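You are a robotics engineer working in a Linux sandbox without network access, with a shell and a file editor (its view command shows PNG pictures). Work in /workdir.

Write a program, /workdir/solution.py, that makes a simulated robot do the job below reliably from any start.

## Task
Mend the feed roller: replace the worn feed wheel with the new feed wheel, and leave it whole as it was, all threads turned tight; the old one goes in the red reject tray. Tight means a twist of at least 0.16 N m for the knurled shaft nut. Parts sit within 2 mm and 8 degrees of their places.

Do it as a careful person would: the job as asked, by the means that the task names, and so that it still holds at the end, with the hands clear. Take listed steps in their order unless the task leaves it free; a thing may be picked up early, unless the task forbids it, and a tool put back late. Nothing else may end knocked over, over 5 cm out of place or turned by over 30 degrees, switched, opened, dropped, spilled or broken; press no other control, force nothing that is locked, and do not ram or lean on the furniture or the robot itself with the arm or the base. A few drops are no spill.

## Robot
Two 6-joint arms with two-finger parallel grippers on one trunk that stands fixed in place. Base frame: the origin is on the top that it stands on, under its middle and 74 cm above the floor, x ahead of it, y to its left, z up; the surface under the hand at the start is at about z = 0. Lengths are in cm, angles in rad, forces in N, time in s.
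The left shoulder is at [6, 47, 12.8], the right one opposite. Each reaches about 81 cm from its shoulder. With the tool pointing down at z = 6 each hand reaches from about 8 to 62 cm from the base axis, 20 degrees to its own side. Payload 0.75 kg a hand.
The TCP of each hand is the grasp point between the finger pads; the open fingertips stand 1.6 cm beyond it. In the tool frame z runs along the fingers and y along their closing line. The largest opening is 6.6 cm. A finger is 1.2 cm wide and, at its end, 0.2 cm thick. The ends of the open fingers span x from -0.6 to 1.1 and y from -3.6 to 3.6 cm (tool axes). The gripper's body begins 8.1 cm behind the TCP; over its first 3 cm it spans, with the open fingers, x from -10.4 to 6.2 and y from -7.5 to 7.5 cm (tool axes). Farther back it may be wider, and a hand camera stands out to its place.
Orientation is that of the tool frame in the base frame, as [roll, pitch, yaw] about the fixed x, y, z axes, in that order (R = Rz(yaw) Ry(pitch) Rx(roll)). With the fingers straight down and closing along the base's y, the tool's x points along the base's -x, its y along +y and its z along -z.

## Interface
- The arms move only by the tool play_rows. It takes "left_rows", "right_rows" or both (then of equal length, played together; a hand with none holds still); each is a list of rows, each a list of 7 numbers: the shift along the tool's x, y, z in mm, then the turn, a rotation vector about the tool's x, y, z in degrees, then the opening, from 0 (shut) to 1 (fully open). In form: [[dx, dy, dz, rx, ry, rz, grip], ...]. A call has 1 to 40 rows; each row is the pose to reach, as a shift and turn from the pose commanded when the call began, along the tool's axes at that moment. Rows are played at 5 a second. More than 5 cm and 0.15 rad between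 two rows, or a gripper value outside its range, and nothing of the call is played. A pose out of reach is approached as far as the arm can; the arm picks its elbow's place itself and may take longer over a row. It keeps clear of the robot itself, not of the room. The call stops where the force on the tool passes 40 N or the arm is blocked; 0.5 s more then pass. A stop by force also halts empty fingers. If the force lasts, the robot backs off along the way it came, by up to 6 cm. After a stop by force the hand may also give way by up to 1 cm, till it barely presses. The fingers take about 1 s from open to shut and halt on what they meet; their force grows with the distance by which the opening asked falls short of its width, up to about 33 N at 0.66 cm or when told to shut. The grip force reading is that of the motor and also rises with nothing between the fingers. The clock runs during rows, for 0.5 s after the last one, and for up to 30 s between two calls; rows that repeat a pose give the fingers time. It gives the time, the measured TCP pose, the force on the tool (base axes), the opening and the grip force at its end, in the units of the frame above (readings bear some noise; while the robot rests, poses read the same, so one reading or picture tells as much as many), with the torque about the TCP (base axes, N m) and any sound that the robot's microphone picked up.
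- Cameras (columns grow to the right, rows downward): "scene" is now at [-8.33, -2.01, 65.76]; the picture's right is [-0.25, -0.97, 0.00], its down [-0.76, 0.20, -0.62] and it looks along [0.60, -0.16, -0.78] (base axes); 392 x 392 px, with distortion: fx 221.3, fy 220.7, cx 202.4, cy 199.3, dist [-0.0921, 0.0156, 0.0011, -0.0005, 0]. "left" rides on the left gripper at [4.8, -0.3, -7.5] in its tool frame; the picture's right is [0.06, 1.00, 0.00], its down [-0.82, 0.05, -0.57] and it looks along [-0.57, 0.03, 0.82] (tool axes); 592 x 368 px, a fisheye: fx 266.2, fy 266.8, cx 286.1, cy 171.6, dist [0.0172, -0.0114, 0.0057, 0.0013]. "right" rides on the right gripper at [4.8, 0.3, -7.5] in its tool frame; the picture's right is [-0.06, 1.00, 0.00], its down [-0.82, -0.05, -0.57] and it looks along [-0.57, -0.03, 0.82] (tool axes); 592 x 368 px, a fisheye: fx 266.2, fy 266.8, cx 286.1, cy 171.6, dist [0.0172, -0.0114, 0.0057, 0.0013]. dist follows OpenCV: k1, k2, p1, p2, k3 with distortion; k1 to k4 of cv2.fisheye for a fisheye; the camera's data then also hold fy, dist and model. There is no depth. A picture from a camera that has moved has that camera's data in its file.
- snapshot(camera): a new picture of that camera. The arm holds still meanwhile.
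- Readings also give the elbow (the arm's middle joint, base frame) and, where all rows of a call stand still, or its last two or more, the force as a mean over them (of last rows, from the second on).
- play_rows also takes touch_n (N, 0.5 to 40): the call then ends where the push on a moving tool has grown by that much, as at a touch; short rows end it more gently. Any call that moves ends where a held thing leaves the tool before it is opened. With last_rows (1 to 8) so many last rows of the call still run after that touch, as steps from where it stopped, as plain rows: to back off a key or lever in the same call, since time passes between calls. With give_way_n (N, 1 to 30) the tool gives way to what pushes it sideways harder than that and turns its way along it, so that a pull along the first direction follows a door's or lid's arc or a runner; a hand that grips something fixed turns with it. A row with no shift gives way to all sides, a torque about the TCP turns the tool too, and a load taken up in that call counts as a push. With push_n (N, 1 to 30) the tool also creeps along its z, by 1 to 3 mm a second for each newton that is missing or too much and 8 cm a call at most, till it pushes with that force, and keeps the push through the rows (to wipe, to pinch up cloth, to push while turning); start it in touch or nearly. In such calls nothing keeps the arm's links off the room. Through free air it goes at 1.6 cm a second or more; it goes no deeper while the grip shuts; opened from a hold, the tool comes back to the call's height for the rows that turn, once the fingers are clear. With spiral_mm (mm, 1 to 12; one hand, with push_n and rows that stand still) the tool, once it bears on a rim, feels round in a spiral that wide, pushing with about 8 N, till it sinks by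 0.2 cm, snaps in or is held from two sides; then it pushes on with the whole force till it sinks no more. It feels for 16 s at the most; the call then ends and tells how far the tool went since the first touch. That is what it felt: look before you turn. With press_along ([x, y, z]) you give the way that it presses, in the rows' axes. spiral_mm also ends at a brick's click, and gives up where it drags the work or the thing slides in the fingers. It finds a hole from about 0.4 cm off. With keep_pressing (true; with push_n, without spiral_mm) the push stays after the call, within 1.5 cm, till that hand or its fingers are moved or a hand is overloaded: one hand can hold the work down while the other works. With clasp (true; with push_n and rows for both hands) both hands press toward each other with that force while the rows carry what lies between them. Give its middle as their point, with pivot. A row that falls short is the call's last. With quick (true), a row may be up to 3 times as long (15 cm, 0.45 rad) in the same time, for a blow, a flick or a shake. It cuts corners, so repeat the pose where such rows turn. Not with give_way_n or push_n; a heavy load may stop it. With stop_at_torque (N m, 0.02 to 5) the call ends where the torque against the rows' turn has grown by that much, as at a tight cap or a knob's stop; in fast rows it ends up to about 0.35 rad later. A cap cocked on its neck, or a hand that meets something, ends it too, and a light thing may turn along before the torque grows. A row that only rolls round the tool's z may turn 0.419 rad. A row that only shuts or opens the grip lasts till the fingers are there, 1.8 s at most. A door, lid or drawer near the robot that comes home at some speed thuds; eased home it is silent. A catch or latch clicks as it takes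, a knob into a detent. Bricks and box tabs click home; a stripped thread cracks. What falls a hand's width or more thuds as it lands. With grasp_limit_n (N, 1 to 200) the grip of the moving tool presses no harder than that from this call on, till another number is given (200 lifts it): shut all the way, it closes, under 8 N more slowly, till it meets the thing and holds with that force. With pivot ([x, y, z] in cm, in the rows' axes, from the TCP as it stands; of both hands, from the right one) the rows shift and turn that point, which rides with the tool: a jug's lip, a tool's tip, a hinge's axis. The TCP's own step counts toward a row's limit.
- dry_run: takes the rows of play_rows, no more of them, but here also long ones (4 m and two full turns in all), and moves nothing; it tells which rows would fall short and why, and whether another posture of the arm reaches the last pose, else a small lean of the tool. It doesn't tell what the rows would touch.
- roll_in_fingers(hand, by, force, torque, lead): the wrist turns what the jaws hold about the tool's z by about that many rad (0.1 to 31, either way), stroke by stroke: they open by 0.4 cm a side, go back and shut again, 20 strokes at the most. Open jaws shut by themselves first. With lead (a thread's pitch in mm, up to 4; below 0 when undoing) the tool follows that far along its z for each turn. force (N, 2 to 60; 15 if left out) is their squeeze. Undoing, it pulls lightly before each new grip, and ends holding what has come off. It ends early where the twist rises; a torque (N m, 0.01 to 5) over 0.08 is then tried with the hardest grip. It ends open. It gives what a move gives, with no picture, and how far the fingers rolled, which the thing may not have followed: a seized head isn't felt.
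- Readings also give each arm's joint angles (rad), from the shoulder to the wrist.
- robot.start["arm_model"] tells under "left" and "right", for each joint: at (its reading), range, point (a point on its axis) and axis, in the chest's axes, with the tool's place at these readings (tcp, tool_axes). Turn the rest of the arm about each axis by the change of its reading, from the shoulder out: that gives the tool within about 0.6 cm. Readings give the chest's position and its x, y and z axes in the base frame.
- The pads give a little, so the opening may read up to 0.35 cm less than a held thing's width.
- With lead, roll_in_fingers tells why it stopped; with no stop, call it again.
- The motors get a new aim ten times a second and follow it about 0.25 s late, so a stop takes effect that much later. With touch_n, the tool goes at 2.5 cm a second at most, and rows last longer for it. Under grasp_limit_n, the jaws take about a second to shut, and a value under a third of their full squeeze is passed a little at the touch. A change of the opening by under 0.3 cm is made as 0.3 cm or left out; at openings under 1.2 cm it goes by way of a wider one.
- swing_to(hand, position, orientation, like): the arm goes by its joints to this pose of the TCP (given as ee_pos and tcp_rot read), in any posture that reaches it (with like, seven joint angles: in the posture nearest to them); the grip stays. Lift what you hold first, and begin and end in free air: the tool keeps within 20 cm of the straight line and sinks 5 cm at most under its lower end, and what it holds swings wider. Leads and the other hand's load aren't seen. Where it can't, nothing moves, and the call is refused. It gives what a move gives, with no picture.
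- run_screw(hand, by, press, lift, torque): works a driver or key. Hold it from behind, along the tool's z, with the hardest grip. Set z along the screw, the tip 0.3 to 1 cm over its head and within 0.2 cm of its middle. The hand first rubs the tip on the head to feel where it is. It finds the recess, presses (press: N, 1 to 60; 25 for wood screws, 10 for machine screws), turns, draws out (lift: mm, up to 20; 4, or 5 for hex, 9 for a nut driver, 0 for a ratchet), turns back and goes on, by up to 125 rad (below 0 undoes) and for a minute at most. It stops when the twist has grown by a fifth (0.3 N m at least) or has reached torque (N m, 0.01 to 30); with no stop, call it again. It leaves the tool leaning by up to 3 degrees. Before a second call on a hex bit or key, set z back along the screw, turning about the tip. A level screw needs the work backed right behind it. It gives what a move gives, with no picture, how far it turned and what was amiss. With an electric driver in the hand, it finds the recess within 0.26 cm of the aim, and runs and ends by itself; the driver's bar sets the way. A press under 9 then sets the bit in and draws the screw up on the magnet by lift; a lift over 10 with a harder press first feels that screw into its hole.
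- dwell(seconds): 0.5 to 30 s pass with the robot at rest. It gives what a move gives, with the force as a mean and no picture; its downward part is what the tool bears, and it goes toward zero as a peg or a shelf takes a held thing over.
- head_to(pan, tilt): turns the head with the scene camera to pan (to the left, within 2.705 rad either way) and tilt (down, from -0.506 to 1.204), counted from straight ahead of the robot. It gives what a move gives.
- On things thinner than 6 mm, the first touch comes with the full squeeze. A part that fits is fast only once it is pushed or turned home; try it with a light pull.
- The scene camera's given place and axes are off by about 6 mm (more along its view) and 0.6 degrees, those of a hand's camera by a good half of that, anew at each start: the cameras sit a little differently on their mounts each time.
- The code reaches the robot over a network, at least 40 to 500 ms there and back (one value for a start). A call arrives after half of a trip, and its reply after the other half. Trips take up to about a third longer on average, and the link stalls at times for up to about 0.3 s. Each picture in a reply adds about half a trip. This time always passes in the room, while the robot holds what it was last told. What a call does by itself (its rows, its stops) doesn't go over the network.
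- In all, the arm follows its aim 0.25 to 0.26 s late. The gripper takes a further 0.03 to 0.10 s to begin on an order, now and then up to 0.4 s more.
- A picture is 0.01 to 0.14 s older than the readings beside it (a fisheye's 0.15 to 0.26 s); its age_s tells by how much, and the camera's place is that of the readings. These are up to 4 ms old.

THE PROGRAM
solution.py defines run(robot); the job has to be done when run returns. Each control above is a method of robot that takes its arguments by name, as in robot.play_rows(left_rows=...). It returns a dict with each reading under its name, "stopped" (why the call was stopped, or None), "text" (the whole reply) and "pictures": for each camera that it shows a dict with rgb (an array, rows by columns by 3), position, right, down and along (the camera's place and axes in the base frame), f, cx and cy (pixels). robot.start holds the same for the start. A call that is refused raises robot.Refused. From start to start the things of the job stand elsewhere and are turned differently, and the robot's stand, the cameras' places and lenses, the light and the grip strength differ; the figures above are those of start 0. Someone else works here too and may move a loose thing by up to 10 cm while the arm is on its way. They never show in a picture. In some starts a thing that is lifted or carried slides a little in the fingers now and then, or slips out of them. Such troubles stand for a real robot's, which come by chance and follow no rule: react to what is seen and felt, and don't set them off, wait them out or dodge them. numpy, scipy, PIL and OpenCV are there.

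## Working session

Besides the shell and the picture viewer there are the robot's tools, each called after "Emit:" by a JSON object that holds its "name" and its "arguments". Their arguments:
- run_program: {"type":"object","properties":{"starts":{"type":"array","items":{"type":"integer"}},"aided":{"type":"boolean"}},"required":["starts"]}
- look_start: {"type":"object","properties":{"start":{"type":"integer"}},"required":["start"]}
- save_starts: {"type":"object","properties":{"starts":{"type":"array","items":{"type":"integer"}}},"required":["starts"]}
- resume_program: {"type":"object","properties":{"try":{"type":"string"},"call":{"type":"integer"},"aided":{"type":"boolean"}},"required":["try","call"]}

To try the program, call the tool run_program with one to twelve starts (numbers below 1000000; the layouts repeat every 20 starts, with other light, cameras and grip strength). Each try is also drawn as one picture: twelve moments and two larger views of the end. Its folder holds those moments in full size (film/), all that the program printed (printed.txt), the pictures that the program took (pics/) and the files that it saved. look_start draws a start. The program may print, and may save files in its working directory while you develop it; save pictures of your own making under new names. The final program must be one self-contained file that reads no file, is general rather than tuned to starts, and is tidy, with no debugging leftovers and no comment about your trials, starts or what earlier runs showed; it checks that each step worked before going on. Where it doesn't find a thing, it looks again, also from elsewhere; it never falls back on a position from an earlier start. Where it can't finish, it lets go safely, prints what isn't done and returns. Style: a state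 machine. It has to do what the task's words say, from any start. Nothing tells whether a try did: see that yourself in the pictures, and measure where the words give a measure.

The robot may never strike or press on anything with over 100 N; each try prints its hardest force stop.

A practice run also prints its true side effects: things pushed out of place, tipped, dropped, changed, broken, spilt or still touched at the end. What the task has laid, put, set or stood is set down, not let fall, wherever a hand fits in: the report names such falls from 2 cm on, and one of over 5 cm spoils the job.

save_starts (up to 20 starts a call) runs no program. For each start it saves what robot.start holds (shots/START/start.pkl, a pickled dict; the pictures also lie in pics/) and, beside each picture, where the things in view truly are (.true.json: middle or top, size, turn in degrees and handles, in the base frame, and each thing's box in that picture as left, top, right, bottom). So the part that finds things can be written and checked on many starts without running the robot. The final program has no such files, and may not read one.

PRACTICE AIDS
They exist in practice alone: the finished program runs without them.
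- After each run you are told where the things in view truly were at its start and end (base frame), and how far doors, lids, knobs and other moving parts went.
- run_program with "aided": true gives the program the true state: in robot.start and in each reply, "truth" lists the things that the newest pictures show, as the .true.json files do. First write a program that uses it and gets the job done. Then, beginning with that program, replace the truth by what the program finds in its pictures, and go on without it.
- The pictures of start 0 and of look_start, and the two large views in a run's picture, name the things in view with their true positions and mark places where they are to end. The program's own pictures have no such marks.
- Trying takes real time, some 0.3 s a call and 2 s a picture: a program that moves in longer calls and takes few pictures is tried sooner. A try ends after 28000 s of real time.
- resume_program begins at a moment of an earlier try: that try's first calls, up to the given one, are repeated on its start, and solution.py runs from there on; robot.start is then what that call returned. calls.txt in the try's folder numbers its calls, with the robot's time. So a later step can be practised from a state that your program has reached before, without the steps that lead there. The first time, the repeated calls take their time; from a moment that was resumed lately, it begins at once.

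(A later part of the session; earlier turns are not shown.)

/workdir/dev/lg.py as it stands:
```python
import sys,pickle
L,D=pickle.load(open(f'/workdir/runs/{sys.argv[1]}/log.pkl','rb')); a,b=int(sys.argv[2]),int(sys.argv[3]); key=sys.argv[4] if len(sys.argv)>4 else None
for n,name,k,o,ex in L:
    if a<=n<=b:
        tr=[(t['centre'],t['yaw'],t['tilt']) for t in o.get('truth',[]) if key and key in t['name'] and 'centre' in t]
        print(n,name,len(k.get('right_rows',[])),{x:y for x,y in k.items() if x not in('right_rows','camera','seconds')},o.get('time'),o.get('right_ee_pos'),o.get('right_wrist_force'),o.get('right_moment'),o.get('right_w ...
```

Emit:
{"name": "run_program", "arguments": {"starts": [119,105,111,112,114,138,139,120,121,122,123,126], "aided": true}}

```text
start 119: the program ran to its end; ended at 654 s after 360 calls; force stops 0; side effects: none; picture: runs/036_start119/film.png
truly, at the start (base frame, cm): feed wheel middle [39.6, -14.5, 5.6], turned -90.0 degrees; wheel spacer middle [39.6, -14.5, 7.6], turned -90.0 degrees; feed wheel middle [27.5, -23.5, 1.2], turned -148.0 degrees; wheel spacer middle [39.6, -14.5, 11.6], turned -90.0 degrees; feed wheel middle [39.6, -14.5, 13.6], turned -90.0 degrees; ball bearing middle [39.6, -14.5, 15.4], turned -90.0 degrees; chain sprocket middle [39.6, -14.5, 16.8], turned -90.0 degrees; knurled shaft nut middle [39.6, -14.5, 18.3], turned -90.0 degrees; worn feed wheel middle [39.6, -14.5, 9.6], turned -90.0 degrees; red reject tray top [50.6, -0.5, 0.4], turned -90.0 degrees; rail thumb nut middle [28.6, 41.5, 2.7], turned -90.0 degrees; terminal rail middle [34.1, 39.0, 3.1], turned -90.0 degrees; rail thumb nut middle [28.6, 36.5, 2.7], turned -90.0 degrees; housing end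 plate middle [40.6, 39.0, 3.4], turned -90.0 degrees; cable grommet middle [23.9, 34.0, 2.7], turned -90.0 degrees; housing parts board middle [35.1, 39.0, 1.3], turned -90.0 degrees
truly, at the end (base frame, cm): feed wheel middle [39.6, -14.5, 5.6], turned -90.0 degrees; wheel spacer middle [39.6, -14.5, 7.6], turned -90.0 degrees; feed wheel middle [39.6, -14.5, 9.6], turned -150.0 degrees; wheel spacer middle [39.6, -14.6, 11.6], turned -71.0 degrees; feed wheel middle [39.6, -14.5, 13.6], turned -92.0 degrees; ball bearing middle [39.6, -14.5, 15.4], turned -70.0 degrees; chain sprocket middle [39.6, -14.5, 16.8], turned -91.0 degrees; knurled shaft nut middle [39.6, -14.5, 18.3], turned 77.0 degrees; worn feed wheel middle [50.8, -0.5, 1.6], turned -68.0 degrees; red reject tray top [50.6, -0.4, 0.4], turned -90.0 degrees; rail thumb nut middle [28.6, 41.5, 2.7], turned -90.0 degrees; terminal rail middle [34.1, 39.0, 3.1], turned -90.0 degrees; rail thumb nut middle [28.6, 36.5, 2.7], turned -90.0 degrees; housing end plate middle [40.6, 39.0, 3.4], turned -90.0 degrees; cable grommet middle [23.9, 34.0, 2.7], turned -90.0 degrees; housing parts board middle [35.1, 39.0, 1.3], turned -90.0 degrees
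truly, parts that move: housing front flange turns from 0 (shut) to 110 (open) degrees: -0 at the start, -0 to -0 on the way, -0 at the end; housing rear flange turns from 0 (shut) to 110 (open) degrees: -0 at the start, -0 to -0 on the way, -0 at the end
The roller is mended.
calls 360 t=654.3 real=727

start 105: the program ran to its end; ended at 731 s after 369 calls; force stops 0; side effects: none; picture: runs/036_start105/film.png
truly, at the start (base frame, cm): feed wheel middle [39.6, -14.5, 5.6], turned -90.0 degrees; wheel spacer middle [39.6, -14.5, 7.6], turned -90.0 degrees; feed wheel middle [28.1, -10.8, 1.2], turned 155.0 degrees; wheel spacer middle [39.6, -14.5, 11.6], turned -90.0 degrees; feed wheel middle [39.6, -14.5, 13.6], turned -90.0 degrees; chain sprocket middle [39.6, -14.5, 16.8], turned -90.0 degrees; knurled shaft nut middle [39.6, -14.5, 18.3], turned -90.0 degrees; worn feed wheel middle [39.6, -14.5, 9.6], turned -90.0 degrees; red reject tray top [50.6, -0.5, 0.4], turned -90.0 degrees; rail thumb nut middle [28.6, 41.5, 2.7], turned -90.0 degrees; terminal rail middle [34.1, 39.0, 3.1], turned -90.0 degrees; rail thumb nut middle [28.6, 36.5, 2.7], turned -90.0 degrees; housing end plate middle [40.6, 39.0, 3.4], turned -90.0 degrees; housing parts board middle [35.1, 39.0, 1.3], turned -90.0 degrees; cable grommet middle [23.9, 34.0, 2.7], turned -90.0 degrees; housing end plate middle [46.1, 39.0, 3.4], turned -90.0 degrees
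truly, at the end (base frame, cm): feed wheel middle [39.6, -14.5, 5.6], turned -90.0 degrees; wheel spacer middle [39.6, -14.5, 7.6], turned -90.0 degrees; feed wheel middle [39.6, -14.5, 9.6], turned 90.0 degrees; wheel spacer middle [39.6, -14.4, 11.6], turned -63.0 degrees; feed wheel middle [39.6, -14.5, 13.6], turned -90.0 degrees; chain sprocket middle [39.6, -14.5, 16.8], turned -90.0 degrees; knurled shaft nut middle [39.6, -14.5, 18.3], turned -12.0 degrees; worn feed wheel middle [51.0, -0.6, 1.6], turned 92.0 degrees; red reject tray top [50.6, -0.5, 0.4], turned -90.0 degrees; rail thumb nut middle [28.6, 41.5, 2.7], turned -90.0 degrees; terminal rail middle [34.1, 39.0, 3.1], turned -90.0 degrees; housing end plate middle [40.6, 39.0, 3.4], turned -90.0 degrees; rail thumb nut middle [28.6, 36.5, 2.7], turned -90.0 degrees; housing parts board middle [35.1, 39.0, 1.3], turned -90.0 degrees; cable grommet middle [23.9, 34.0, 2.7], turned -90.0 degrees; housing end plate middle [46.1, 39.0, 3.4], turned -90.0 degrees
truly, parts that move: housing front flange turns from 0 (shut) to 110 (open) degrees: -0 at the start, -0 to -0 on the way, -0 at the end; housing rear flange turns from 0 (shut) to 110 (open) degrees: -0 at the start, -0 to -0 on the way, -0 at the end
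The roller is mended.
calls 369 t=730.7 real=780
  233:PUT_ON:the feed wheel slipped from the fingers

start 111: the program ran to its end; ended at 809 s after 365 calls; force stops 0; side effects: none; picture: runs/036_start111/film.png
truly, at the start (base frame, cm): feed wheel middle [39.6, -14.5, 5.6], turned -90.0 degrees; wheel spacer middle [39.6, -14.5, 7.6], turned -90.0 degrees; feed wheel middle [45.2, -23.6, 1.2], turned 14.0 degrees; wheel spacer middle [39.6, -14.5, 11.6], turned -90.0 degrees; feed wheel middle [39.6, -14.5, 13.6], turned -90.0 degrees; chain sprocket middle [39.6, -14.5, 16.8], turned -90.0 degrees; knurled shaft nut middle [39.6, -14.5, 18.3], turned -90.0 degrees; worn feed wheel middle [39.6, -14.5, 9.6], turned -90.0 degrees; red reject tray top [50.6, -0.5, 0.4], turned -90.0 degrees; rail thumb nut middle [28.6, 41.5, 2.7], turned -90.0 degrees; terminal rail middle [34.1, 39.0, 3.1], turned -90.0 degrees; rail thumb nut middle [28.6, 36.5, 2.7], turned -90.0 degrees; housing end plate middle [40.6, 39.0, 3.4], turned -90.0 degrees; cable grommet middle [23.9, 34.0, 2.7], turned -90.0 degrees; housing parts board middle [35.1, 39.0, 1.3], turned -90.0 degrees; rail spacer middle [28.6, 31.5, 2.4], turned -90.0 degrees
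truly, at the end (base frame, cm): feed wheel middle [39.6, -14.5, 5.6], turned -90.0 degrees; wheel spacer middle [39.6, -14.5, 7.6], turned -90.0 degrees; feed wheel middle [39.6, -14.5, 9.6], turned 149.0 degrees; wheel spacer middle [39.6, -14.5, 11.6], turned -70.0 degrees; feed wheel middle [39.6, -14.5, 13.6], turned -90.0 degrees; chain sprocket middle [39.6, -14.5, 16.8], turned -90.0 degrees; knurled shaft nut middle [39.6, -14.5, 18.3], turned 74.0 degrees; worn feed wheel middle [50.7, -0.6, 1.6], turned -47.0 degrees; red reject tray top [50.6, -0.5, 0.4], turned -90.0 degrees; rail thumb nut middle [28.6, 41.5, 2.7], turned -90.0 degrees; terminal rail middle [34.1, 39.0, 3.1], turned -90.0 degrees; rail thumb nut middle [28.6, 36.5, 2.7], turned -90.0 degrees; housing end plate middle [40.6, 39.0, 3.4], turned -90.0 degrees; cable grommet middle [23.9, 34.0, 2.7], turned -90.0 degrees; housing parts board middle [35.1, 39.0, 1.3], turned -90.0 degrees; rail spacer middle [28.6, 31.5, 2.4], turned -90.0 degrees
truly, parts that move: housing front flange turns from 0 (shut) to 110 (open) degrees: -0 at the start, -0 to -0 on the way, -0 at the end; housing rear flange turns from 0 (shut) to 110 (open) degrees: -0 at the start, -0 to -0 on the way, -0 at the end
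The roller is mended.
calls 365 t=808.8 real=816

start 112: the program ran to its end; ended at 759 s after 364 calls; force stops 0; side effects: none; picture: runs/036_start112/film.png
truly, at the start (base frame, cm): feed wheel middle [39.6, -14.5, 5.6], turned -90.0 degrees; wheel spacer middle [39.6, -14.5, 7.6], turned -90.0 degrees; feed wheel middle [38.4, -3.2, 1.2], turned -175.0 degrees; wheel spacer middle [39.6, -14.5, 11.6], turned -90.0 degrees; feed wheel middle [39.6, -14.5, 13.6], turned -90.0 degrees; ball bearing middle [39.6, -14.5, 15.4], turned -90.0 degrees; chain sprocket middle [39.6, -14.5, 16.8], turned -90.0 degrees; knurled shaft nut middle [39.6, -14.5, 18.3], turned -90.0 degrees; worn feed wheel middle [39.6, -14.5, 9.6], turned -90.0 degrees; red reject tray top [50.6, -0.5, 0.4], turned -90.0 degrees; rail thumb nut middle [28.6, 41.5, 2.7], turned -90.0 degrees; terminal rail middle [34.1, 39.0, 3.1], turned -90.0 degrees; rail thumb nut middle [28.6, 36.5, 2.7], turned -90.0 degrees; housing end plate middle [40.6, 39.0, 3.4], turned -90.0 degrees; cable grommet middle [23.9, 34.0, 2.7], turned -90.0 degrees; housing parts board middle [35.1, 39.0, 1.3], turned -90.0 degrees
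truly, at the end (base frame, cm): feed wheel middle [39.6, -14.5, 5.6], turned -90.0 degrees; wheel spacer middle [39.6, -14.5, 7.6], turned -90.0 degrees; feed wheel middle [39.6, -14.5, 9.6], turned 90.0 degrees; wheel spacer middle [39.6, -14.6, 11.6], turned -70.0 degrees; feed wheel middle [39.6, -14.5, 13.6], turned -90.0 degrees; ball bearing middle [39.6, -14.5, 15.4], turned -72.0 degrees; chain sprocket middle [39.6, -14.5, 16.8], turned -90.0 degrees; knurled shaft nut middle [39.6, -14.5, 18.3], turned 77.0 degrees; worn feed wheel middle [50.7, -0.7, 1.6], turned -66.0 degrees; rail thumb nut middle [28.6, 41.5, 2.7], turned -90.0 degrees; terminal rail middle [34.1, 39.0, 3.1], turned -90.0 degrees; housing end plate middle [40.6, 39.0, 3.4], turned -90.0 degrees; rail thumb nut middle [28.6, 36.5, 2.7], turned -90.0 degrees; housing parts board middle [35.1, 39.0, 1.3], turned -90.0 degrees; cable grommet middle [23.9, 34.0, 2.7], turned -90.0 degrees; housing end plate middle [46.1, 39.0, 3.4], turned -90.0 degrees
truly, parts that move: housing front flange turns from 0 (shut) to 110 (open) degrees: -0 at the start, -0 to -0 on the way, -0 at the end; housing rear flange turns from 0 (shut) to 110 (open) degrees: -0 at the start, -0 to -0 on the way, -0 at the end
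The roller is mended.
calls 364 t=758.7 real=785

start 114: the program ran to its end; ended at 749 s after 359 calls; force stops 0; side effects: none; picture: runs/036_start114/film.png
truly, at the start (base frame, cm): feed wheel middle [39.6, -14.5, 5.6], turned -90.0 degrees; wheel spacer middle [39.6, -14.5, 7.6], turned -90.0 degrees; feed wheel middle [28.5, -18.5, 1.2], turned -5.0 degrees; wheel spacer middle [39.6, -14.5, 11.6], turned -90.0 degrees; feed wheel middle [39.6, -14.5, 13.6], turned -90.0 degrees; chain sprocket middle [39.6, -14.5, 16.8], turned -90.0 degrees; knurled shaft nut middle [39.6, -14.5, 18.3], turned -90.0 degrees; worn feed wheel middle [39.6, -14.5, 9.6], turned -90.0 degrees; red reject tray top [50.6, -0.5, 0.4], turned -90.0 degrees; rail thumb nut middle [28.6, 41.5, 2.7], turned -90.0 degrees; terminal rail middle [34.1, 39.0, 3.1], turned -90.0 degrees; rail thumb nut middle [28.6, 36.5, 2.7], turned -90.0 degrees; housing end plate middle [40.6, 39.0, 3.4], turned -90.0 degrees; cable grommet middle [23.9, 34.0, 2.7], turned -90.0 degrees; housing parts board middle [35.1, 39.0, 1.3], turned -90.0 degrees; housing end plate middle [46.1, 39.0, 3.4], turned -90.0 degrees
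truly, at the end (base frame, cm): feed wheel middle [39.6, -14.5, 5.6], turned -90.0 degrees; wheel spacer middle [39.6, -14.5, 7.6], turned -90.0 degrees; feed wheel middle [39.6, -14.5, 9.6], turned -150.0 degrees; wheel spacer middle [39.6, -14.5, 11.6], turned -71.0 degrees; feed wheel middle [39.6, -14.5, 13.6], turned -93.0 degrees; chain sprocket middle [39.6, -14.5, 16.8], turned -90.0 degrees; knurled shaft nut middle [39.6, -14.5, 18.3], turned 62.0 degrees; worn feed wheel middle [50.4, -0.6, 1.6], turned -50.0 degrees; red reject tray top [50.6, -0.5, 0.4], turned -90.0 degrees; rail thumb nut middle [28.6, 41.5, 2.7], turned -90.0 degrees; terminal rail middle [34.1, 39.0, 3.1], turned -90.0 degrees; rail thumb nut middle [28.6, 36.5, 2.7], turned -90.0 degrees; housing end plate middle [40.6, 39.0, 3.4], turned -90.0 degrees; cable grommet middle [23.9, 34.0, 2.7], turned -90.0 degrees; housing parts board middle [35.1, 39.0, 1.3], turned -90.0 degrees; housing end plate middle [46.1, 39.0, 3.4], turned -90.0 degrees
truly, parts that move: housing front flange turns from 0 (shut) to 110 (open) degrees: -0 at the start, -0 to -0 on the way, -0 at the end; housing rear flange turns from 0 (shut) to 110 (open) degrees: -0 at the start, -0 to -0 on the way, -0 at the end
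The roller is mended.
calls 359 t=749.0 real=793

start 138: the program ran to its end; ended at 698 s after 363 calls; force stops 0; side effects: none; picture: runs/036_start138/film.png
truly, at the start (base frame, cm): feed wheel middle [39.6, -14.5, 5.6], turned -90.0 degrees; wheel spacer middle [39.6, -14.5, 7.6], turned -90.0 degrees; feed wheel middle [43.5, -28.4, 1.2], turned 116.0 degrees; wheel spacer middle [39.6, -14.5, 11.6], turned -90.0 degrees; feed wheel middle [39.6, -14.5, 13.6], turned -90.0 degrees; ball bearing middle [39.6, -14.5, 15.4], turned -90.0 degrees; chain sprocket middle [39.6, -14.5, 16.8], turned -90.0 degrees; knurled shaft nut middle [39.6, -14.5, 18.3], turned -90.0 degrees; worn feed wheel middle [39.6, -14.5, 9.6], turned -90.0 degrees; red reject tray top [50.6, -0.5, 0.4], turned -90.0 degrees; rail thumb nut middle [28.6, 41.5, 2.7], turned -90.0 degrees; terminal rail middle [34.1, 39.0, 3.1], turned -90.0 degrees; rail thumb nut middle [28.6, 36.5, 2.7], turned -90.0 degrees; housing end plate middle [40.6, 39.0, 3.4], turned -90.0 degrees; cable grommet middle [23.9, 34.0, 2.7], turned -90.0 degrees; housing parts board middle [35.1, 39.0, 1.3], turned -90.0 degrees
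truly, at the end (base frame, cm): feed wheel middle [39.6, -14.5, 5.6], turned -90.0 degrees; wheel spacer middle [39.6, -14.5, 7.6], turned -90.0 degrees; feed wheel middle [39.6, -14.5, 9.6], turned -30.0 degrees; wheel spacer middle [39.6, -14.5, 11.6], turned -79.0 degrees; feed wheel middle [39.6, -14.5, 13.6], turned -91.0 degrees; ball bearing middle [39.6, -14.5, 15.4], turned -140.0 degrees; chain sprocket middle [39.6, -14.5, 16.8], turned -90.0 degrees; knurled shaft nut middle [39.6, -14.5, 18.3], turned 70.0 degrees; worn feed wheel middle [50.9, -0.5, 1.6], turned 95.0 degrees; red reject tray top [50.6, -0.5, 0.4], turned -90.0 degrees; rail thumb nut middle [28.6, 41.5, 2.7], turned -90.0 degrees; terminal rail middle [34.1, 39.0, 3.1], turned -90.0 degrees; rail thumb nut middle [28.6, 36.5, 2.7], turned -90.0 degrees; housing end plate middle [40.6, 39.0, 3.4], turned -90.0 degrees; cable grommet middle [23.9, 34.0, 2.7], turned -90.0 degrees; housing parts board middle [35.1, 39.0, 1.3], turned -90.0 degrees
truly, parts that move: housing front flange turns from 0 (shut) to 110 (open) degrees: -0 at the start, -0 to -0 on the way, -0 at the end; housing rear flange turns from 0 (shut) to 110 (open) degrees: -0 at the start, -0 to -0 on the way, -0 at the end
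The roller is mended.
calls 363 t=698.0 real=755
  150:PARK:the spacer slipped from the fingers

start 139: the program ran to its end; ended at 783 s after 358 calls; force stops 0; side effects: none; picture: runs/036_start139/film.png
truly, at the start (base frame, cm): feed wheel middle [39.6, -14.5, 5.6], turned -90.0 degrees; wheel spacer middle [39.6, -14.5, 7.6], turned -90.0 degrees; feed wheel middle [27.5, -23.5, 1.2], turned -148.0 degrees; wheel spacer middle [39.6, -14.5, 11.6], turned -90.0 degrees; feed wheel middle [39.6, -14.5, 13.6], turned -90.0 degrees; ball bearing middle [39.6, -14.5, 15.4], turned -90.0 degrees; chain sprocket middle [39.6, -14.5, 16.8], turned -90.0 degrees; knurled shaft nut middle [39.6, -14.5, 18.3], turned -90.0 degrees; worn feed wheel middle [39.6, -14.5, 9.6], turned -90.0 degrees; red reject tray top [50.6, -0.5, 0.4], turned -90.0 degrees; rail thumb nut middle [28.6, 41.5, 2.7], turned -90.0 degrees; terminal rail middle [34.1, 39.0, 3.1], turned -90.0 degrees; rail thumb nut middle [28.6, 36.5, 2.7], turned -90.0 degrees; housing end plate middle [40.6, 39.0, 3.4], turned -90.0 degrees; cable grommet middle [23.9, 34.0, 2.7], turned -90.0 degrees; housing parts board middle [35.1, 39.0, 1.3], turned -90.0 degrees
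truly, at the end (base frame, cm): feed wheel middle [39.6, -14.5, 5.6], turned -90.0 degrees; wheel spacer middle [39.6, -14.5, 7.6], turned -90.0 degrees; feed wheel middle [39.6, -14.5, 9.6], turned -151.0 degrees; wheel spacer middle [39.7, -14.5, 11.6], turned -87.0 degrees; feed wheel middle [39.6, -14.5, 13.6], turned -90.0 degrees; ball bearing middle [39.6, -14.5, 15.4], turned -25.0 degrees; chain sprocket middle [39.6, -14.5, 16.8], turned -90.0 degrees; knurled shaft nut middle [39.6, -14.5, 18.3], turned -18.0 degrees; worn feed wheel middle [50.8, -0.6, 1.6], turned -69.0 degrees; red reject tray top [50.6, -0.5, 0.4], turned -90.0 degrees; rail thumb nut middle [28.6, 41.5, 2.7], turned -90.0 degrees; terminal rail middle [34.1, 39.0, 3.1], turned -90.0 degrees; rail thumb nut middle [28.6, 36.5, 2.7], turned -90.0 degrees; housing end plate middle [40.6, 39.0, 3.4], turned -90.0 degrees; cable grommet middle [23.9, 34.0, 2.7], turned -90.0 degrees; housing parts board middle [35.1, 39.0, 1.3], turned -90.0 degrees
truly, parts that move: housing front flange turns from 0 (shut) to 110 (open) degrees: -0 at the start, -0 to -0 on the way, -0 at the end; housing rear flange turns from 0 (shut) to 110 (open) degrees: -0 at the start, -0 to -0 on the way, -0 at the end
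The roller is mended.
calls 358 t=782.4 real=804

start 120: the program ran to its end; ended at 724 s after 367 calls; force stops 0; side effects: none; picture: runs/036_start120/film.png
truly, at the start (base frame, cm): feed wheel middle [39.6, -14.5, 5.6], turned -90.0 degrees; wheel spacer middle [39.6, -14.5, 7.6], turned -90.0 degrees; feed wheel middle [31.3, -21.6, 1.2], turned 110.0 degrees; wheel spacer middle [39.6, -14.5, 11.6], turned -90.0 degrees; feed wheel middle [39.6, -14.5, 13.6], turned -90.0 degrees; ball bearing middle [39.6, -14.5, 15.4], turned -90.0 degrees; chain sprocket middle [39.6, -14.5, 16.8], turned -90.0 degrees; knurled shaft nut middle [39.6, -14.5, 18.3], turned -90.0 degrees; worn feed wheel middle [39.6, -14.5, 9.6], turned -90.0 degrees; red reject tray top [50.6, -0.5, 0.4], turned -90.0 degrees; rail thumb nut middle [28.6, 41.5, 2.7], turned -90.0 degrees; terminal rail middle [34.1, 39.0, 3.1], turned -90.0 degrees; rail thumb nut middle [28.6, 36.5, 2.7], turned -90.0 degrees; housing end plate middle [40.6, 39.0, 3.4], turned -90.0 degrees; cable grommet middle [23.9, 34.0, 2.7], turned -90.0 degrees; housing parts board middle [35.1, 39.0, 1.3], turned -90.0 degrees
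truly, at the end (base frame, cm): feed wheel middle [39.6, -14.5, 5.6], turned -90.0 degrees; wheel spacer middle [39.6, -14.5, 7.6], turned -90.0 degrees; feed wheel middle [39.6, -14.5, 9.6], turned -90.0 degrees; wheel spacer middle [39.6, -14.5, 11.6], turned -69.0 degrees; feed wheel middle [39.6, -14.5, 13.6], turned -30.0 degrees; ball bearing middle [39.6, -14.5, 15.4], turned -63.0 degrees; chain sprocket middle [39.6, -14.5, 16.8], turned -90.0 degrees; knurled shaft nut middle [39.6, -14.5, 18.3], turned 61.0 degrees; worn feed wheel middle [50.8, -0.5, 1.6], turned 93.0 degrees; red reject tray top [50.6, -0.5, 0.4], turned -90.0 degrees; rail thumb nut middle [28.6, 41.5, 2.7], turned -90.0 degrees; terminal rail middle [34.1, 39.0, 3.1], turned -90.0 degrees; rail thumb nut middle [28.6, 36.5, 2.7], turned -90.0 degrees; housing end plate middle [40.6, 39.0, 3.4], turned -90.0 degrees; cable grommet middle [23.9, 34.0, 2.7], turned -90.0 degrees; housing parts board middle [35.1, 39.0, 1.3], turned -90.0 degrees
truly, parts that move: housing front flange turns from 0 (shut) to 110 (open) degrees: -0 at the start, -0 to -0 on the way, -0 at the end; housing rear flange turns from 0 (shut) to 110 (open) degrees: -0 at the start, -0 to -0 on the way, -0 at the end
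The roller is mended.
calls 367 t=723.8 real=767
  237:PUT_ON:the feed wheel did not go down the shaft

start 121: the program ran to its end; ended at 761 s after 383 calls; force stops 0; side effects: none; picture: runs/036_start121/film.png
truly, at the start (base frame, cm): feed wheel middle [39.6, -14.5, 5.6], turned -90.0 degrees; wheel spacer middle [39.6, -14.5, 7.6], turned -90.0 degrees; feed wheel middle [29.0, -17.7, 1.2], turned 5.0 degrees; wheel spacer middle [39.6, -14.5, 11.6], turned -90.0 degrees; feed wheel middle [39.6, -14.5, 13.6], turned -90.0 degrees; chain sprocket middle [39.6, -14.5, 16.8], turned -90.0 degrees; knurled shaft nut middle [39.6, -14.5, 18.3], turned -90.0 degrees; worn feed wheel middle [39.6, -14.5, 9.6], turned -90.0 degrees; red reject tray top [50.6, -0.5, 0.4], turned -90.0 degrees; rail thumb nut middle [28.6, 41.5, 2.7], turned -90.0 degrees; terminal rail middle [34.1, 39.0, 3.1], turned -90.0 degrees; rail thumb nut middle [28.6, 36.5, 2.7], turned -90.0 degrees; housing end plate middle [40.6, 39.0, 3.4], turned -90.0 degrees; cable grommet middle [23.9, 34.0, 2.7], turned -90.0 degrees; housing parts board middle [35.1, 39.0, 1.3], turned -90.0 degrees; housing end plate middle [46.1, 39.0, 3.4], turned -90.0 degrees
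truly, at the end (base frame, cm): feed wheel middle [39.6, -14.5, 5.6], turned -90.0 degrees; wheel spacer middle [39.6, -14.5, 7.6], turned -90.0 degrees; feed wheel middle [39.6, -14.5, 9.6], turned -150.0 degrees; wheel spacer middle [39.7, -14.5, 11.6], turned -95.0 degrees; feed wheel middle [39.6, -14.5, 13.6], turned -90.0 degrees; chain sprocket middle [39.6, -14.5, 16.8], turned -91.0 degrees; knurled shaft nut middle [39.6, -14.5, 18.3], turned 77.0 degrees; worn feed wheel middle [50.9, -0.8, 1.6], turned 87.0 degrees; red reject tray top [50.6, -0.5, 0.4], turned -90.0 degrees; rail thumb nut middle [28.6, 41.5, 2.7], turned -90.0 degrees; terminal rail middle [34.1, 39.0, 3.1], turned -90.0 degrees; rail thumb nut middle [28.6, 36.5, 2.7], turned -90.0 degrees; housing end plate middle [40.6, 39.0, 3.4], turned -90.0 degrees; cable grommet middle [23.9, 34.0, 2.7], turned -90.0 degrees; housing parts board middle [35.1, 39.0, 1.3], turned -90.0 degrees; housing end plate middle [46.1, 39.0, 3.4], turned -90.0 degrees
truly, parts that move: housing front flange turns from 0 (shut) to 110 (open) degrees: -0 at the start, -0 to -0 on the way, -0 at the end; housing rear flange turns from 0 (shut) to 110 (open) degrees: -0 at the start, -0 to -0 on the way, -0 at the end
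The roller is mended.
calls 383 t=761.4 real=810
  117:PARK:the bearing slipped from the fingers

start 122: the program ran to its end; ended at 678 s after 376 calls; force stops 0; side effects: none; picture: runs/036_start122/film.png
truly, at the start (base frame, cm): feed wheel middle [34.6, -19.5, 5.6], turned -90.0 degrees; wheel spacer middle [34.6, -19.5, 7.6], turned -90.0 degrees; feed wheel middle [33.3, -31.4, 1.2], turned -47.0 degrees; wheel spacer middle [34.6, -19.5, 11.6], turned -90.0 degrees; feed wheel middle [34.6, -19.5, 13.6], turned -90.0 degrees; chain sprocket middle [34.6, -19.5, 16.8], turned -90.0 degrees; knurled shaft nut middle [34.6, -19.5, 18.3], turned -90.0 degrees; worn feed wheel middle [34.6, -19.5, 9.6], turned -90.0 degrees; red reject tray top [45.6, -5.5, 0.4], turned -90.0 degrees; housing end plate middle [35.6, 34.0, 3.4], turned -90.0 degrees; rail thumb nut middle [23.6, 36.5, 2.7], turned -90.0 degrees; terminal rail middle [29.1, 34.0, 3.1], turned -90.0 degrees; housing end plate middle [41.1, 34.0, 3.4], turned -90.0 degrees; rail thumb nut middle [23.6, 31.5, 2.7], turned -90.0 degrees; housing parts board middle [30.1, 34.0, 1.3], turned -90.0 degrees; cable grommet middle [18.9, 29.0, 2.7], turned -90.0 degrees
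truly, at the end (base frame, cm): feed wheel middle [34.6, -19.5, 5.6], turned -90.0 degrees; wheel spacer middle [34.6, -19.5, 7.6], turned -90.0 degrees; feed wheel middle [34.6, -19.5, 9.6], turned 31.0 degrees; wheel spacer middle [34.6, -19.5, 11.6], turned -71.0 degrees; feed wheel middle [34.6, -19.5, 13.6], turned -91.0 degrees; chain sprocket middle [34.6, -19.5, 16.8], turned -90.0 degrees; knurled shaft nut middle [34.6, -19.5, 18.3], turned 93.0 degrees; worn feed wheel middle [45.5, -5.7, 1.6], turned -107.0 degrees; red reject tray top [45.6, -5.5, 0.4], turned -90.0 degrees; housing end plate middle [35.6, 34.0, 3.4], turned -90.0 degrees; rail thumb nut middle [23.6, 36.5, 2.7], turned -90.0 degrees; terminal rail middle [29.1, 34.0, 3.1], turned -90.0 degrees; housing end plate middle [41.1, 34.0, 3.4], turned -90.0 degrees; rail thumb nut middle [23.6, 31.5, 2.7], turned -90.0 degrees; housing parts board middle [30.1, 34.0, 1.3], turned -90.0 degrees; cable grommet middle [18.9, 29.0, 2.7], turned -90.0 degrees
truly, parts that move: housing rear flange turns from 0 (shut) to 110 (open) degrees: -0 at the start, -0 to -0 on the way, -0 at the end; housing front flange turns from 0 (shut) to 110 (open) degrees: -0 at the start, -0 to -0 on the way, -0 at the end
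The roller is mended.
calls 376 t=677.9 real=746
  80:UNSCREW:the nut slipped from the fingers
  108:PARK:the sprocket slipped from the fingers

start 123: the program ran to its end; ended at 707 s after 355 calls; force stops 0; side effects: none; picture: runs/036_start123/film.png
truly, at the start (base frame, cm): feed wheel middle [39.6, -14.5, 5.6], turned -90.0 degrees; wheel spacer middle [39.6, -14.5, 7.6], turned -90.0 degrees; feed wheel middle [49.0, -21.0, 1.2], turned 57.0 degrees; wheel spacer middle [39.6, -14.5, 11.6], turned -90.0 degrees; feed wheel middle [39.6, -14.5, 13.6], turned -90.0 degrees; chain sprocket middle [39.6, -14.5, 16.8], turned -90.0 degrees; knurled shaft nut middle [39.6, -14.5, 18.3], turned -90.0 degrees; worn feed wheel middle [39.6, -14.5, 9.6], turned -90.0 degrees; red reject tray top [50.6, -0.5, 0.4], turned -90.0 degrees; rail thumb nut middle [28.6, 41.5, 2.7], turned -90.0 degrees; terminal rail middle [34.1, 39.0, 3.1], turned -90.0 degrees; rail thumb nut middle [28.6, 36.5, 2.7], turned -90.0 degrees; housing end plate middle [40.6, 39.0, 3.4], turned -90.0 degrees; cable grommet middle [23.9, 34.0, 2.7], turned -90.0 degrees; housing parts board middle [35.1, 39.0, 1.3], turned -90.0 degrees; housing end plate middle [46.1, 39.0, 3.4], turned -90.0 degrees
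truly, at the end (base frame, cm): feed wheel middle [39.6, -14.5, 5.6], turned -90.0 degrees; wheel spacer middle [39.6, -14.5, 7.6], turned -90.0 degrees; feed wheel middle [39.6, -14.5, 9.6], turned -31.0 degrees; wheel spacer middle [39.6, -14.6, 11.6], turned -71.0 degrees; feed wheel middle [39.6, -14.5, 13.6], turned -91.0 degrees; chain sprocket middle [39.6, -14.5, 16.8], turned -90.0 degrees; knurled shaft nut middle [39.6, -14.5, 18.3], turned 66.0 degrees; worn feed wheel middle [50.6, -0.7, 1.6], turned 92.0 degrees; red reject tray top [50.6, -0.5, 0.4], turned -90.0 degrees; rail thumb nut middle [28.6, 41.5, 2.7], turned -90.0 degrees; terminal rail middle [34.1, 39.0, 3.1], turned -90.0 degrees; rail thumb nut middle [28.6, 36.5, 2.7], turned -90.0 degrees; housing end plate middle [40.6, 39.0, 3.4], turned -90.0 degrees; cable grommet middle [23.9, 34.0, 2.7], turned -90.0 degrees; housing parts board middle [35.1, 39.0, 1.3], turned -90.0 degrees; housing end plate middle [46.1, 39.0, 3.4], turned -90.0 degrees
truly, parts that move: housing front flange turns from 0 (shut) to 110 (open) degrees: -0 at the start, -0 to -0 on the way, -0 at the end; housing rear flange turns from 0 (shut) to 110 (open) degrees: -0 at the start, -0 to -0 on the way, -0 at the end
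The roller is mended.
calls 355 t=706.5 real=771

start 126: the program ran to its end; ended at 749 s after 369 calls; force stops 1, the hardest at 40 N; side effects: none; picture: runs/036_start126/film.png
truly, at the start (base frame, cm): feed wheel middle [39.6, -14.5, 5.6], turned -90.0 degrees; wheel spacer middle [39.6, -14.5, 7.6], turned -90.0 degrees; feed wheel middle [34.6, -3.1, 1.2], turned 138.0 degrees; wheel spacer middle [39.6, -14.5, 11.6], turned -90.0 degrees; feed wheel middle [39.6, -14.5, 13.6], turned -90.0 degrees; chain sprocket middle [39.6, -14.5, 16.8], turned -90.0 degrees; knurled shaft nut middle [39.6, -14.5, 18.3], turned -90.0 degrees; worn feed wheel middle [39.6, -14.5, 9.6], turned -90.0 degrees; red reject tray top [42.2, -29.9, 0.4], turned -166.0 degrees; rail thumb nut middle [28.6, 41.5, 2.7], turned -90.0 degrees; terminal rail middle [34.1, 39.0, 3.1], turned -90.0 degrees; housing end plate middle [40.6, 39.0, 3.4], turned -90.0 degrees; rail thumb nut middle [28.6, 36.5, 2.7], turned -90.0 degrees; housing parts board middle [35.1, 39.0, 1.3], turned -90.0 degrees; cable grommet middle [23.9, 34.0, 2.7], turned -90.0 degrees; housing end plate middle [46.1, 39.0, 3.4], turned -90.0 degrees
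truly, at the end (base frame, cm): feed wheel middle [39.6, -14.5, 5.6], turned -90.0 degrees; wheel spacer middle [39.6, -14.5, 7.6], turned -90.0 degrees; feed wheel middle [39.6, -14.5, 9.6], turned 150.0 degrees; wheel spacer middle [39.6, -14.6, 11.6], turned -71.0 degrees; feed wheel middle [39.6, -14.5, 13.6], turned -91.0 degrees; chain sprocket middle [39.6, -14.5, 16.8], turned -91.0 degrees; knurled shaft nut middle [39.6, -14.5, 18.3], turned 55.0 degrees; worn feed wheel middle [42.1, -30.0, 1.6], turned -9.0 degrees; red reject tray top [42.2, -29.9, 0.4], turned -166.0 degrees; rail thumb nut middle [28.6, 41.5, 2.7], turned -90.0 degrees; terminal rail middle [34.1, 39.0, 3.1], turned -90.0 degrees; rail thumb nut middle [28.6, 36.5, 2.7], turned -90.0 degrees; housing end plate middle [40.6, 39.0, 3.4], turned -90.0 degrees; cable grommet middle [23.9, 34.0, 2.7], turned -90.0 degrees; housing parts board middle [35.1, 39.0, 1.3], turned -90.0 degrees; housing end plate middle [46.1, 39.0, 3.4], turned -90.0 degrees
truly, parts that move: housing front flange turns from 0 (shut) to 110 (open) degrees: -0 at the start, -0 to -0 on the way, -0 at the end; housing rear flange turns from 0 (shut) to 110 (open) degrees: -0 at the start, -0 to -0 on the way, -0 at the end
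The roller is mended.
calls 369 t=748.7 real=786
```

```bash
cd /workdir && grep -B12 -A12 "did not go down" runs/036_start120/dev.txt | cut -c1-220; echo; grep -B6 -A6 "STOP.*force" runs/036_start126/dev.txt | cut -c1-220
```

```text
219   fits ['spacer 0.80/32/0.80/L0.84', 'spacer 0.11/5/0.11/L0.01'] [ 0.04 -0.06 11.62] yaw 0.0 tilt 0.7 err [0.04 0.04 0.02] yawerr 0.0 ttilt 0
219 == FETCH the feed wheel t=443.2 real=482
219   plan [ 22.06 -23.79   2.3 ] turn -4 lean 0 cost 0.02 room 2.00
223   fits ['feed wheel 0.90/73/0.90/L1.00'] [-17.66  -9.07   1.16] yaw 52.2 tilt 0.1 err [ 0.04 -0.07 -0.04] yawerr 0.2 ttilt 0
225   shut F [-1.6, 0.6, 17.9] Mz 0.01 w 4.88 
226 == PUT_ON the feed wheel t=456.4 real=490
229   hold True [0.16 0.01 1.03] crooked 0.3 part [-0.12 -0.12 22.17] yaw 0.3 tilt 1.0 F [0.5, 1.9, 0.8] Mz 0.0 w 4.88  err [ 0.08  0.08 -0.03] yawerr 0.3 ttilt 1
229   sight 0.98 65
231   step 18.4 True part [-0.03  0.02 19.22] yaw -0.1 tilt 0.1 F [3.8, 2.9, 0.4] Mz -0.02 w 4.88  err [0.07 0.12 0.02] yawerr 0.9 ttilt 0
233   step 17.45 True part [ 0.04 -0.1  17.97] yaw -0.3 tilt 0.2 F [-2.0, -0.4, -2.4] Mz -0.01 w 4.88  err [0.04 0.1  0.17] yawerr -2.3 ttilt 0
234   step 15.85 True part [-0.04  0.03 16.44] yaw 0.3 tilt 0.1 F [0.7, -0.3, 1.3] Mz 0.0 w 4.88  err [0.06 0.03 0.14] yawerr -2.7 ttilt 0
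235   step 14.75 True part [ 0.01  0.08 15.43] yaw -0.1 tilt 0.1 F [1.1, 0.9, 1.6] Mz -0.01 w 4.88  err [0.01 0.08 0.13] yawerr -3.1 ttilt 1
237 !! SETBACK the feed wheel did not go down the shaft
237 == PUT_ON the feed wheel t=478.8 real=507
241   hold True [0.16 0.01 1.17] crooked 1.1 part [-0.13  0.05 20.8 ] yaw 62.8 tilt 0.9 F [4.8, 4.0, 1.0] Mz -0.01 w 4.88  err [-0.03  0.05  0.  ] yawerr -0.2 ttilt 1
241   sight 0.93 37
243   step 18.4 True part [ 0.05  0.04 18.98] yaw 59.9 tilt 0.4 F [4.6, 4.4, 1.3] Mz 0.01 w 4.88  err [ 0.05  0.14 -0.02] yawerr -0.1 ttilt 1
244   step 17.45 True part [-0.01  0.1  18.03] yaw 60.1 tilt 0.4 F [4.3, 4.0, 1.1] Mz -0.01 w 4.88  err [-0.01  0.1   0.03] yawerr 0.1 ttilt 1
245   step 15.85 True part [-0.01  0.12 16.19] yaw 60.1 tilt 0.2 F [4.4, 3.1, 0.8] Mz 0.01 w 4.88  err [-0.01  0.12 -0.01] yawerr 0.1 ttilt 1
246   step 14.75 True part [ 0.04  0.06 15.38] yaw 60.0 tilt 0.1 F [1.5, 1.3, 0.3] Mz 0.02 w 4.88  err [ 0.04  0.06 -0.02] yawerr 0.0 ttilt 0
247   end_hold part [ 0.05  0.09 13.6 ] yaw 60.3 tilt 0.3 F [-0.5, 1.0, 13.7] Mz -0.04 w 4.88  err [ 0.05  0.09 -0.  ] yawerr 0.3 ttilt 0
253   sight 0.64 49
253   fits ['feed wheel 0.68/52/0.68/L0.96', 'feed wheel 0.08/7/0.08/L0.12'] [ 0.04  0.04 13.59] yaw -0.0 tilt 0.6 err [ 0.04  0.04 -0.01] yawerr -0.0 ttilt 0
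253 == FETCH the bearing t=502.8 real=528
253   plan [ 22.09 -15.85   1.83] turn -4 lean 0 cost 0.02 room 2.00

293   plan [ 25.9  -11.99   1.97] turn 8 lean 0 cost 0.03 room 2.00
297   fits ['nut 0.64/29/0.64/L1.00'] [-13.39   2.31   0.64] yaw -126.7 tilt 0.0 err [ 0.01 -0.09 -0.06] yawerr 0.0 ttilt 0
299   shut F [-0.4, 1.9, 7.4] Mz 0.0 w 2.89 
300 == SCREW_ON the nut t=600.5 real=624
303   hold True [-0.05  0.    1.11] crooked 0.2 part [-0.05 -0.29 20.5 ] yaw -7.6 tilt 0.1 F [4.6, 5.5, 0.9] Mz -0.02 w 2.89  err [ 0.05  0.01 -0.  ] yawerr 0.0 ttilt 0
303   sight 0.90 44
309   STOP stopped in row 4 (right hand): the force on the tool passed its limit at 40 N (the readings are from after the
313   pull False part [ 0.07 -0.14 18.92] yaw 66.3 tilt 0.1 F [4.7, 4.7, 1.3] Mz -0.03 w 2.89  err [ 0.07 -0.14  0.02] yawerr 0.0 ttilt 0
313   end_hold part [ 0.07 -0.14 18.92] yaw 66.3 tilt 0.1 F [4.7, 4.7, 1.3] Mz -0.03 w 2.89  err [ 0.07 -0.14  0.02] yawerr 0.0 ttilt 0
313 == RUN_DOWN the nut t=628.6 real=660
322   stroke True 18.86 j6 2.50 F [6.6, 5.9, -3.5] Mz 0.07 w 2.81  err [0.   0.   0.06] yawerr 0.0 ttilt 0
328   stroke True 18.74 j6 2.50 F [-1.3, -1.6, 0.4] Mz 0.06 w 2.89  err [0.   0.   0.04] yawerr 0.0 ttilt 0
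333   stroke True 18.62 j6 2.50 F [5.4, 5.2, -1.1] Mz 0.01 w 2.81  err [0.   0.   0.02] yawerr 0.0 ttilt 0
```

```bash
cd /workdir && python3 dev/lg.py 036_start120 223 238 "feed wheel" | sed 's/\[(\[39.6, -14.5, 5.6\][^)]*), //; s/(\[39.6, -14.5, 9.6\][^)]*),* *//; s/(\[50[^)]*)//' | cut -c1-230; python3 dev/lg.py 036_start126 303 318 "shaft nut" | cut -c1-250
```

```text
223 snapshot 0 {} None None None None None None  {'taken': ''} ([21.9, -23.5, 1.2], -38.0, 0), ]
224 play_rows 9 {'touch_n': 20.0} 453.6 [21.79, -23.31, 2.3] [0.6, -0.1, 2.5] [-0.14, 0.01, 0.04] 6.59 0.3   ([21.9, -23.5, 1.2], -38.0, 0), ]
225 play_rows 2 {'grasp_limit_n': 200.0} 455.1 [21.8, -23.31, 2.27] [-1.6, 0.6, 17.9] [-0.49, 0.05, 0.01] 4.88 33.0   ([21.9, -23.5, 1.2], -38.0, 0), ]
226 play_rows 3 {} 456.4 [21.81, -23.26, 5.22] [0.8, -0.4, -3.7] [0.08, -0.04, -0.03] 4.88 32.7   ([22.0, -23.5, 4.2], -38.0, 0), ]
227 play_rows 18 {} 460.8 [39.39, -14.6, 23.28] [2.3, 1.8, 1.6] [-0.11, 0.02, -0.02] 4.88 33.0   ([39.4, -14.7, 22.2], -90.0, 1), ]
228 dwell 0 {} 462.0 [39.4, -14.61, 23.25] [0.5, 1.9, 0.8] [-0.06, 0.04, 0.0] 4.88 33.6   ([39.4, -14.7, 22.2], -90.0, 1), ]
229 snapshot 0 {} None None None None None None  {'taken': ''} ([39.4, -14.7, 22.2], -90.0, 1), ]
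230 play_rows 3 {} 464.0 [39.41, -14.49, 21.58] [3.3, 3.6, 0.7] [-0.04, 0.1, 0.03] 4.88 33.0   ([39.5, -14.6, 20.5], -91.0, 1), ]
231 play_rows 4 {} 465.5 [39.49, -14.45, 20.3] [3.8, 2.9, 0.4] [-0.09, 0.03, -0.02] 4.88 32.7   ([39.5, -14.6, 19.2], -91.0, 0), ]
232 play_rows 4 {} 467.1 [39.52, -14.47, 19.51] [2.7, 2.5, 1.3] [-0.1, 0.08, 0.0] 4.88 32.8   ([39.6, -14.6, 18.4], -91.0, 0), ]
233 play_rows 12 {} 470.2 [39.57, -14.57, 19.05] [-2.0, -0.4, -2.4] [0.09, -0.05, -0.01] 4.88 33.1   ([39.6, -14.7, 17.8], -88.0, 0), ]
234 play_rows 6 {} 472.1 [39.49, -14.44, 17.52] [0.7, -0.3, 1.3] [-0.06, 0.07, 0.0] 4.88 32.5   ([39.5, -14.5, 16.3], -87.0, 0), ]
235 play_rows 4 {} 473.6 [39.53, -14.39, 16.51] [1.1, 0.9, 1.6] [0.0, 0.05, -0.01] 4.88 32.6   ([39.6, -14.5, 15.3], -87.0, 1), ]
236 play_rows 6 {} 475.6 [39.54, -14.41, 15.87] [-2.8, -0.8, 22.9] [-0.52, 0.31, -0.24] 4.88 32.9   ([39.6, -14.5, 14.6], -88.0, 1), ]
237 play_rows 12 {} 478.8 [39.54, -14.52, 20.71] [-4.6, -4.2, -3.4] [0.0, -0.06, 0.02] 4.88 32.8   ([39.6, -14.6, 19.5], -87.0, 1), ]
238 play_rows 13 {} 482.1 [39.44, -14.28, 21.97] [4.8, 4.8, 0.5] [-0.06, 0.03, 0.01] 4.88 32.6   ([39.5, -14.6, 20.7], -27.0, 1), ]
303 snapshot 0 {} None None None None None None  {'taken': ''} [([39.5, -14.8, 20.5], 92.0, 0)]
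304 play_rows 3 {} 610.2 [39.42, -14.39, 20.51] [1.0, 0.4, 2.3] [-0.05, 0.12, -0.02] 2.89 32.9   [([39.5, -14.6, 19.5], 92.0, 0)]
305 play_rows 2 {} 611.4 [39.45, -14.37, 20.53] [-2.0, -2.9, -2.2] [-0.01, 0.01, 0.02] 2.89 32.9   [([39.5, -14.6, 19.5], 92.0, 0)]
306 play_rows 2 {} 612.5 [39.5, -14.34, 20.64] [-3.4, -2.8, -2.1] [0.03, -0.07, -0.01] 2.89 33.1   [([39.6, -14.6, 19.6], 92.0, 0)]
307 play_rows 2 {} 613.7 [39.51, -14.33, 20.64] [-1.9, -1.3, -0.8] [-0.06, -0.02, 0.01] 2.89 32.7   [([39.6, -14.6, 19.6], 92.0, 0)]
308 play_rows 2 {} 614.8 [39.51, -14.32, 20.63] [-2.1, -1.9, -1.4] [-0.04, 0.0, 0.0] 2.89 32.9   [([39.6, -14.6, 19.6], 92.0, 0)]
309 play_rows 4 {} 616.2 [39.42, -14.28, 20.16] [0.3, -0.1, -0.4] [0.02, 0.01, 0.01] 2.89 32.8 stopped in row 4 (right hand): the force on the tool passed its limit at 40 N (the readings are from after the stop); the commanded pose is now the measure
310 play_rows 40 {} 625.0 [39.55, -14.37, 19.95] [-0.2, -2.0, -6.8] [0.13, 0.0, 0.05] 2.89 32.4  {'stops so far': '1, the hardest at 40 N'} [([39.6, -14.5, 18.9], -178.0, 0)]
311 play_rows 1 {} 625.9 [39.53, -14.37, 19.95] [-2.5, -3.9, -9.9] [0.16, 0.11, 0.04] 2.89 32.5  {'stops so far': '1, the hardest at 40 N'} [([39.6, -14.5, 18.9], 175.0, 0)]
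312 play_rows 4 {} 627.5 [39.55, -14.36, 19.96] [-4.7, -7.0, -10.1] [0.11, -0.32, -0.01] 2.89 32.8  {'stops so far': '1, the hardest at 40 N'} [([39.6, -14.5, 18.9], 175.0, 0)]
313 play_rows 2 {} 628.6 [39.54, -14.36, 19.97] [4.7, 4.7, 1.3] [-0.12, 0.44, -0.03] 2.89 32.8  {'stops so far': '1, the hardest at 40 N'} [([39.6, -14.5, 18.9], 175.0, 0)]
314 play_rows 2 {'grasp_limit_n': 200.0} 630.0 [39.5, -14.41, 20.26] [4.9, 3.6, 1.5] [-0.08, 0.1, -0.02] 4.6 0.0  {'stops so far': '1, the hardest at 40 N'} [([39.6, -14.5, 18.9], 175.0, 0)]
315 play_rows 2 {} 631.1 [39.3, -14.36, 23.6] [-4.5, -4.7, -2.5] [0.08, -0.11, 0.03] 4.6 0.0  {'stops so far': '1, the hardest at 40 N'} [([39.6, -14.5, 18.9], 175.0, 0)]
316 swing_to 0 {'hand': 'right', 'position': [39.256834136519586, -14.202412347700346, 23.92564510424943], 'like': [0.7778269344064141, 0.3808507842832883, 0.0, 1.0068620987865644, 0.0010076497305471716, 1.727847941340181, 2.5143719273181273], 'orien
317 play_rows 40 {} 641.0 [39.5, -14.31, 23.3] [-2.7, -2.6, -0.7] [-0.08, 0.04, -0.02] 4.6 0.0  {'stops so far': '1, the hardest at 40 N'} [([39.6, -14.5, 18.9], 175.0, 0)]
318 play_rows 8 {} 643.3 [39.45, -14.18, 22.65] [5.7, 5.4, 2.1] [-0.1, 0.07, 0.0] 4.6 0.1  {'stops so far': '1, the hardest at 40 N'} [([39.6, -14.5, 18.9], 175.0, 0)]
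```

```bash
cd /workdir && cat /tmp/slips.py; cp /tmp/slips.py dev/slips.py; python3 /tmp/slips.py 35 2>&1 | cut -c1-200
```

```text
import pickle,glob,sys,numpy as np
for r in sorted(glob.glob('/workdir/runs/0*/log.pkl')):
    if int(r.split('/')[-2][:3])<int(sys.argv[1]): continue
    try: L,D=pickle.load(open(r,'rb'))
    except Exception as e: continue
    prev=None
    for i,e in enumerate(L):
        n,name,k,o=e[:4]; ex=e[4] if len(e)>4 else {}
        if 'left the tool' in (o.get('stopped') or '') and prev:
            part=ex.get('part'); T0=[t for t in prev['truth'] if 'centre' in t]; 
            nxt=[x[3] for x in L[i:i+14] if 'truth' in x[3]]
            key={'nut':'shaft nut'}.get(part,part) if part else ''
            a=[t for t in T0 if key in t['name']]; a=min(a,key=lambda t:np.linalg.norm(np.array(t['centre'])-prev['right_ee_pos'])) if a else None
            def pick(T):
                c=[t for t in T if 'centre' in t and a and t['name']==a['name'] and not any(u['name']==t['name'] and np.allclose(u['centre'],t['centre'],atol=.3) and u is not a for u in T0)]
                return [(t['centre'],t['tilt']) for t in c]
            rows=np.array(k.get('right_rows',[[0]*7]))
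            print(r.split('/')[-2],n,ex.get('state'),part,'from',prev['right_ee_pos'],'stop',o['right_ee_pos'],o['stopped'][11:18],'/',len(rows),'->',pick(nxt[0]['truth']),pick(nxt[-1]['truth']) if pick(nxt[-1]['truth'])!=pick(nxt[0]['truth']) else '')
        if 'truth' in o and 'right_ee_pos' in o: prev=o
035_start107 336 FETCH sprocket from [25.96, -18.32, 2.38] stop [26.0, -18.3, 5.47] row 3 ( / 3 -> [([25.9, -18.0, 0.8], 0)] [([25.8, -18.2, 3.6], 0)]
035_start120 112 PARK bearing from [39.58, -14.44, 21.05] stop [21.6, -15.32, 8.55] row 18  / 18 -> [([21.8, -15.6, 0.6], 0)] 
035_start121 120 TAKE_OFF bearing from [39.45, -14.05, 16.72] stop [39.42, -14.01, 18.61] row 6 ( / 10 -> [] 
035_start138 135 PARK feed wheel from [39.81, -14.92, 21.52] stop [35.42, -31.77, 8.77] row 14  / 14 -> [([35.3, -31.7, 1.2], 0)] 
036_start105 233 PUT_ON feed wheel from [23.57, -1.61, 4.98] stop [23.6, -1.56, 19.19] row 7 ( / 20 -> [([23.0, -1.7, 1.2], 0)] 
036_start121 117 PARK bearing from [39.44, -14.1, 21.12] stop [31.73, -23.05, 23.78] row 7 ( / 15 -> [] 
036_start122 80 UNSCREW nut from [34.51, -19.5, 20.71] stop [34.65, -19.56, 21.87] row 2 ( / 2 -> [([34.6, -19.5, 19.0], 0)] [([34.6, -19.5, 20.1], 0)]
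036_start122 108 PARK sprocket from [34.73, -19.62, 21.48] stop [31.53, -19.61, 23.46] row 4 ( / 17 -> [([34.6, -19.5, 16.8], 0)] [([19.8, -20.2, 7.2], 0)]
036_start138 150 PARK spacer from [39.79, -14.92, 21.29] stop [35.46, -31.71, 8.57] row 14  / 14 -> [([35.4, -34.4, 0.8], 1)] [([35.4, -34.4, 0.8], 0)]
```

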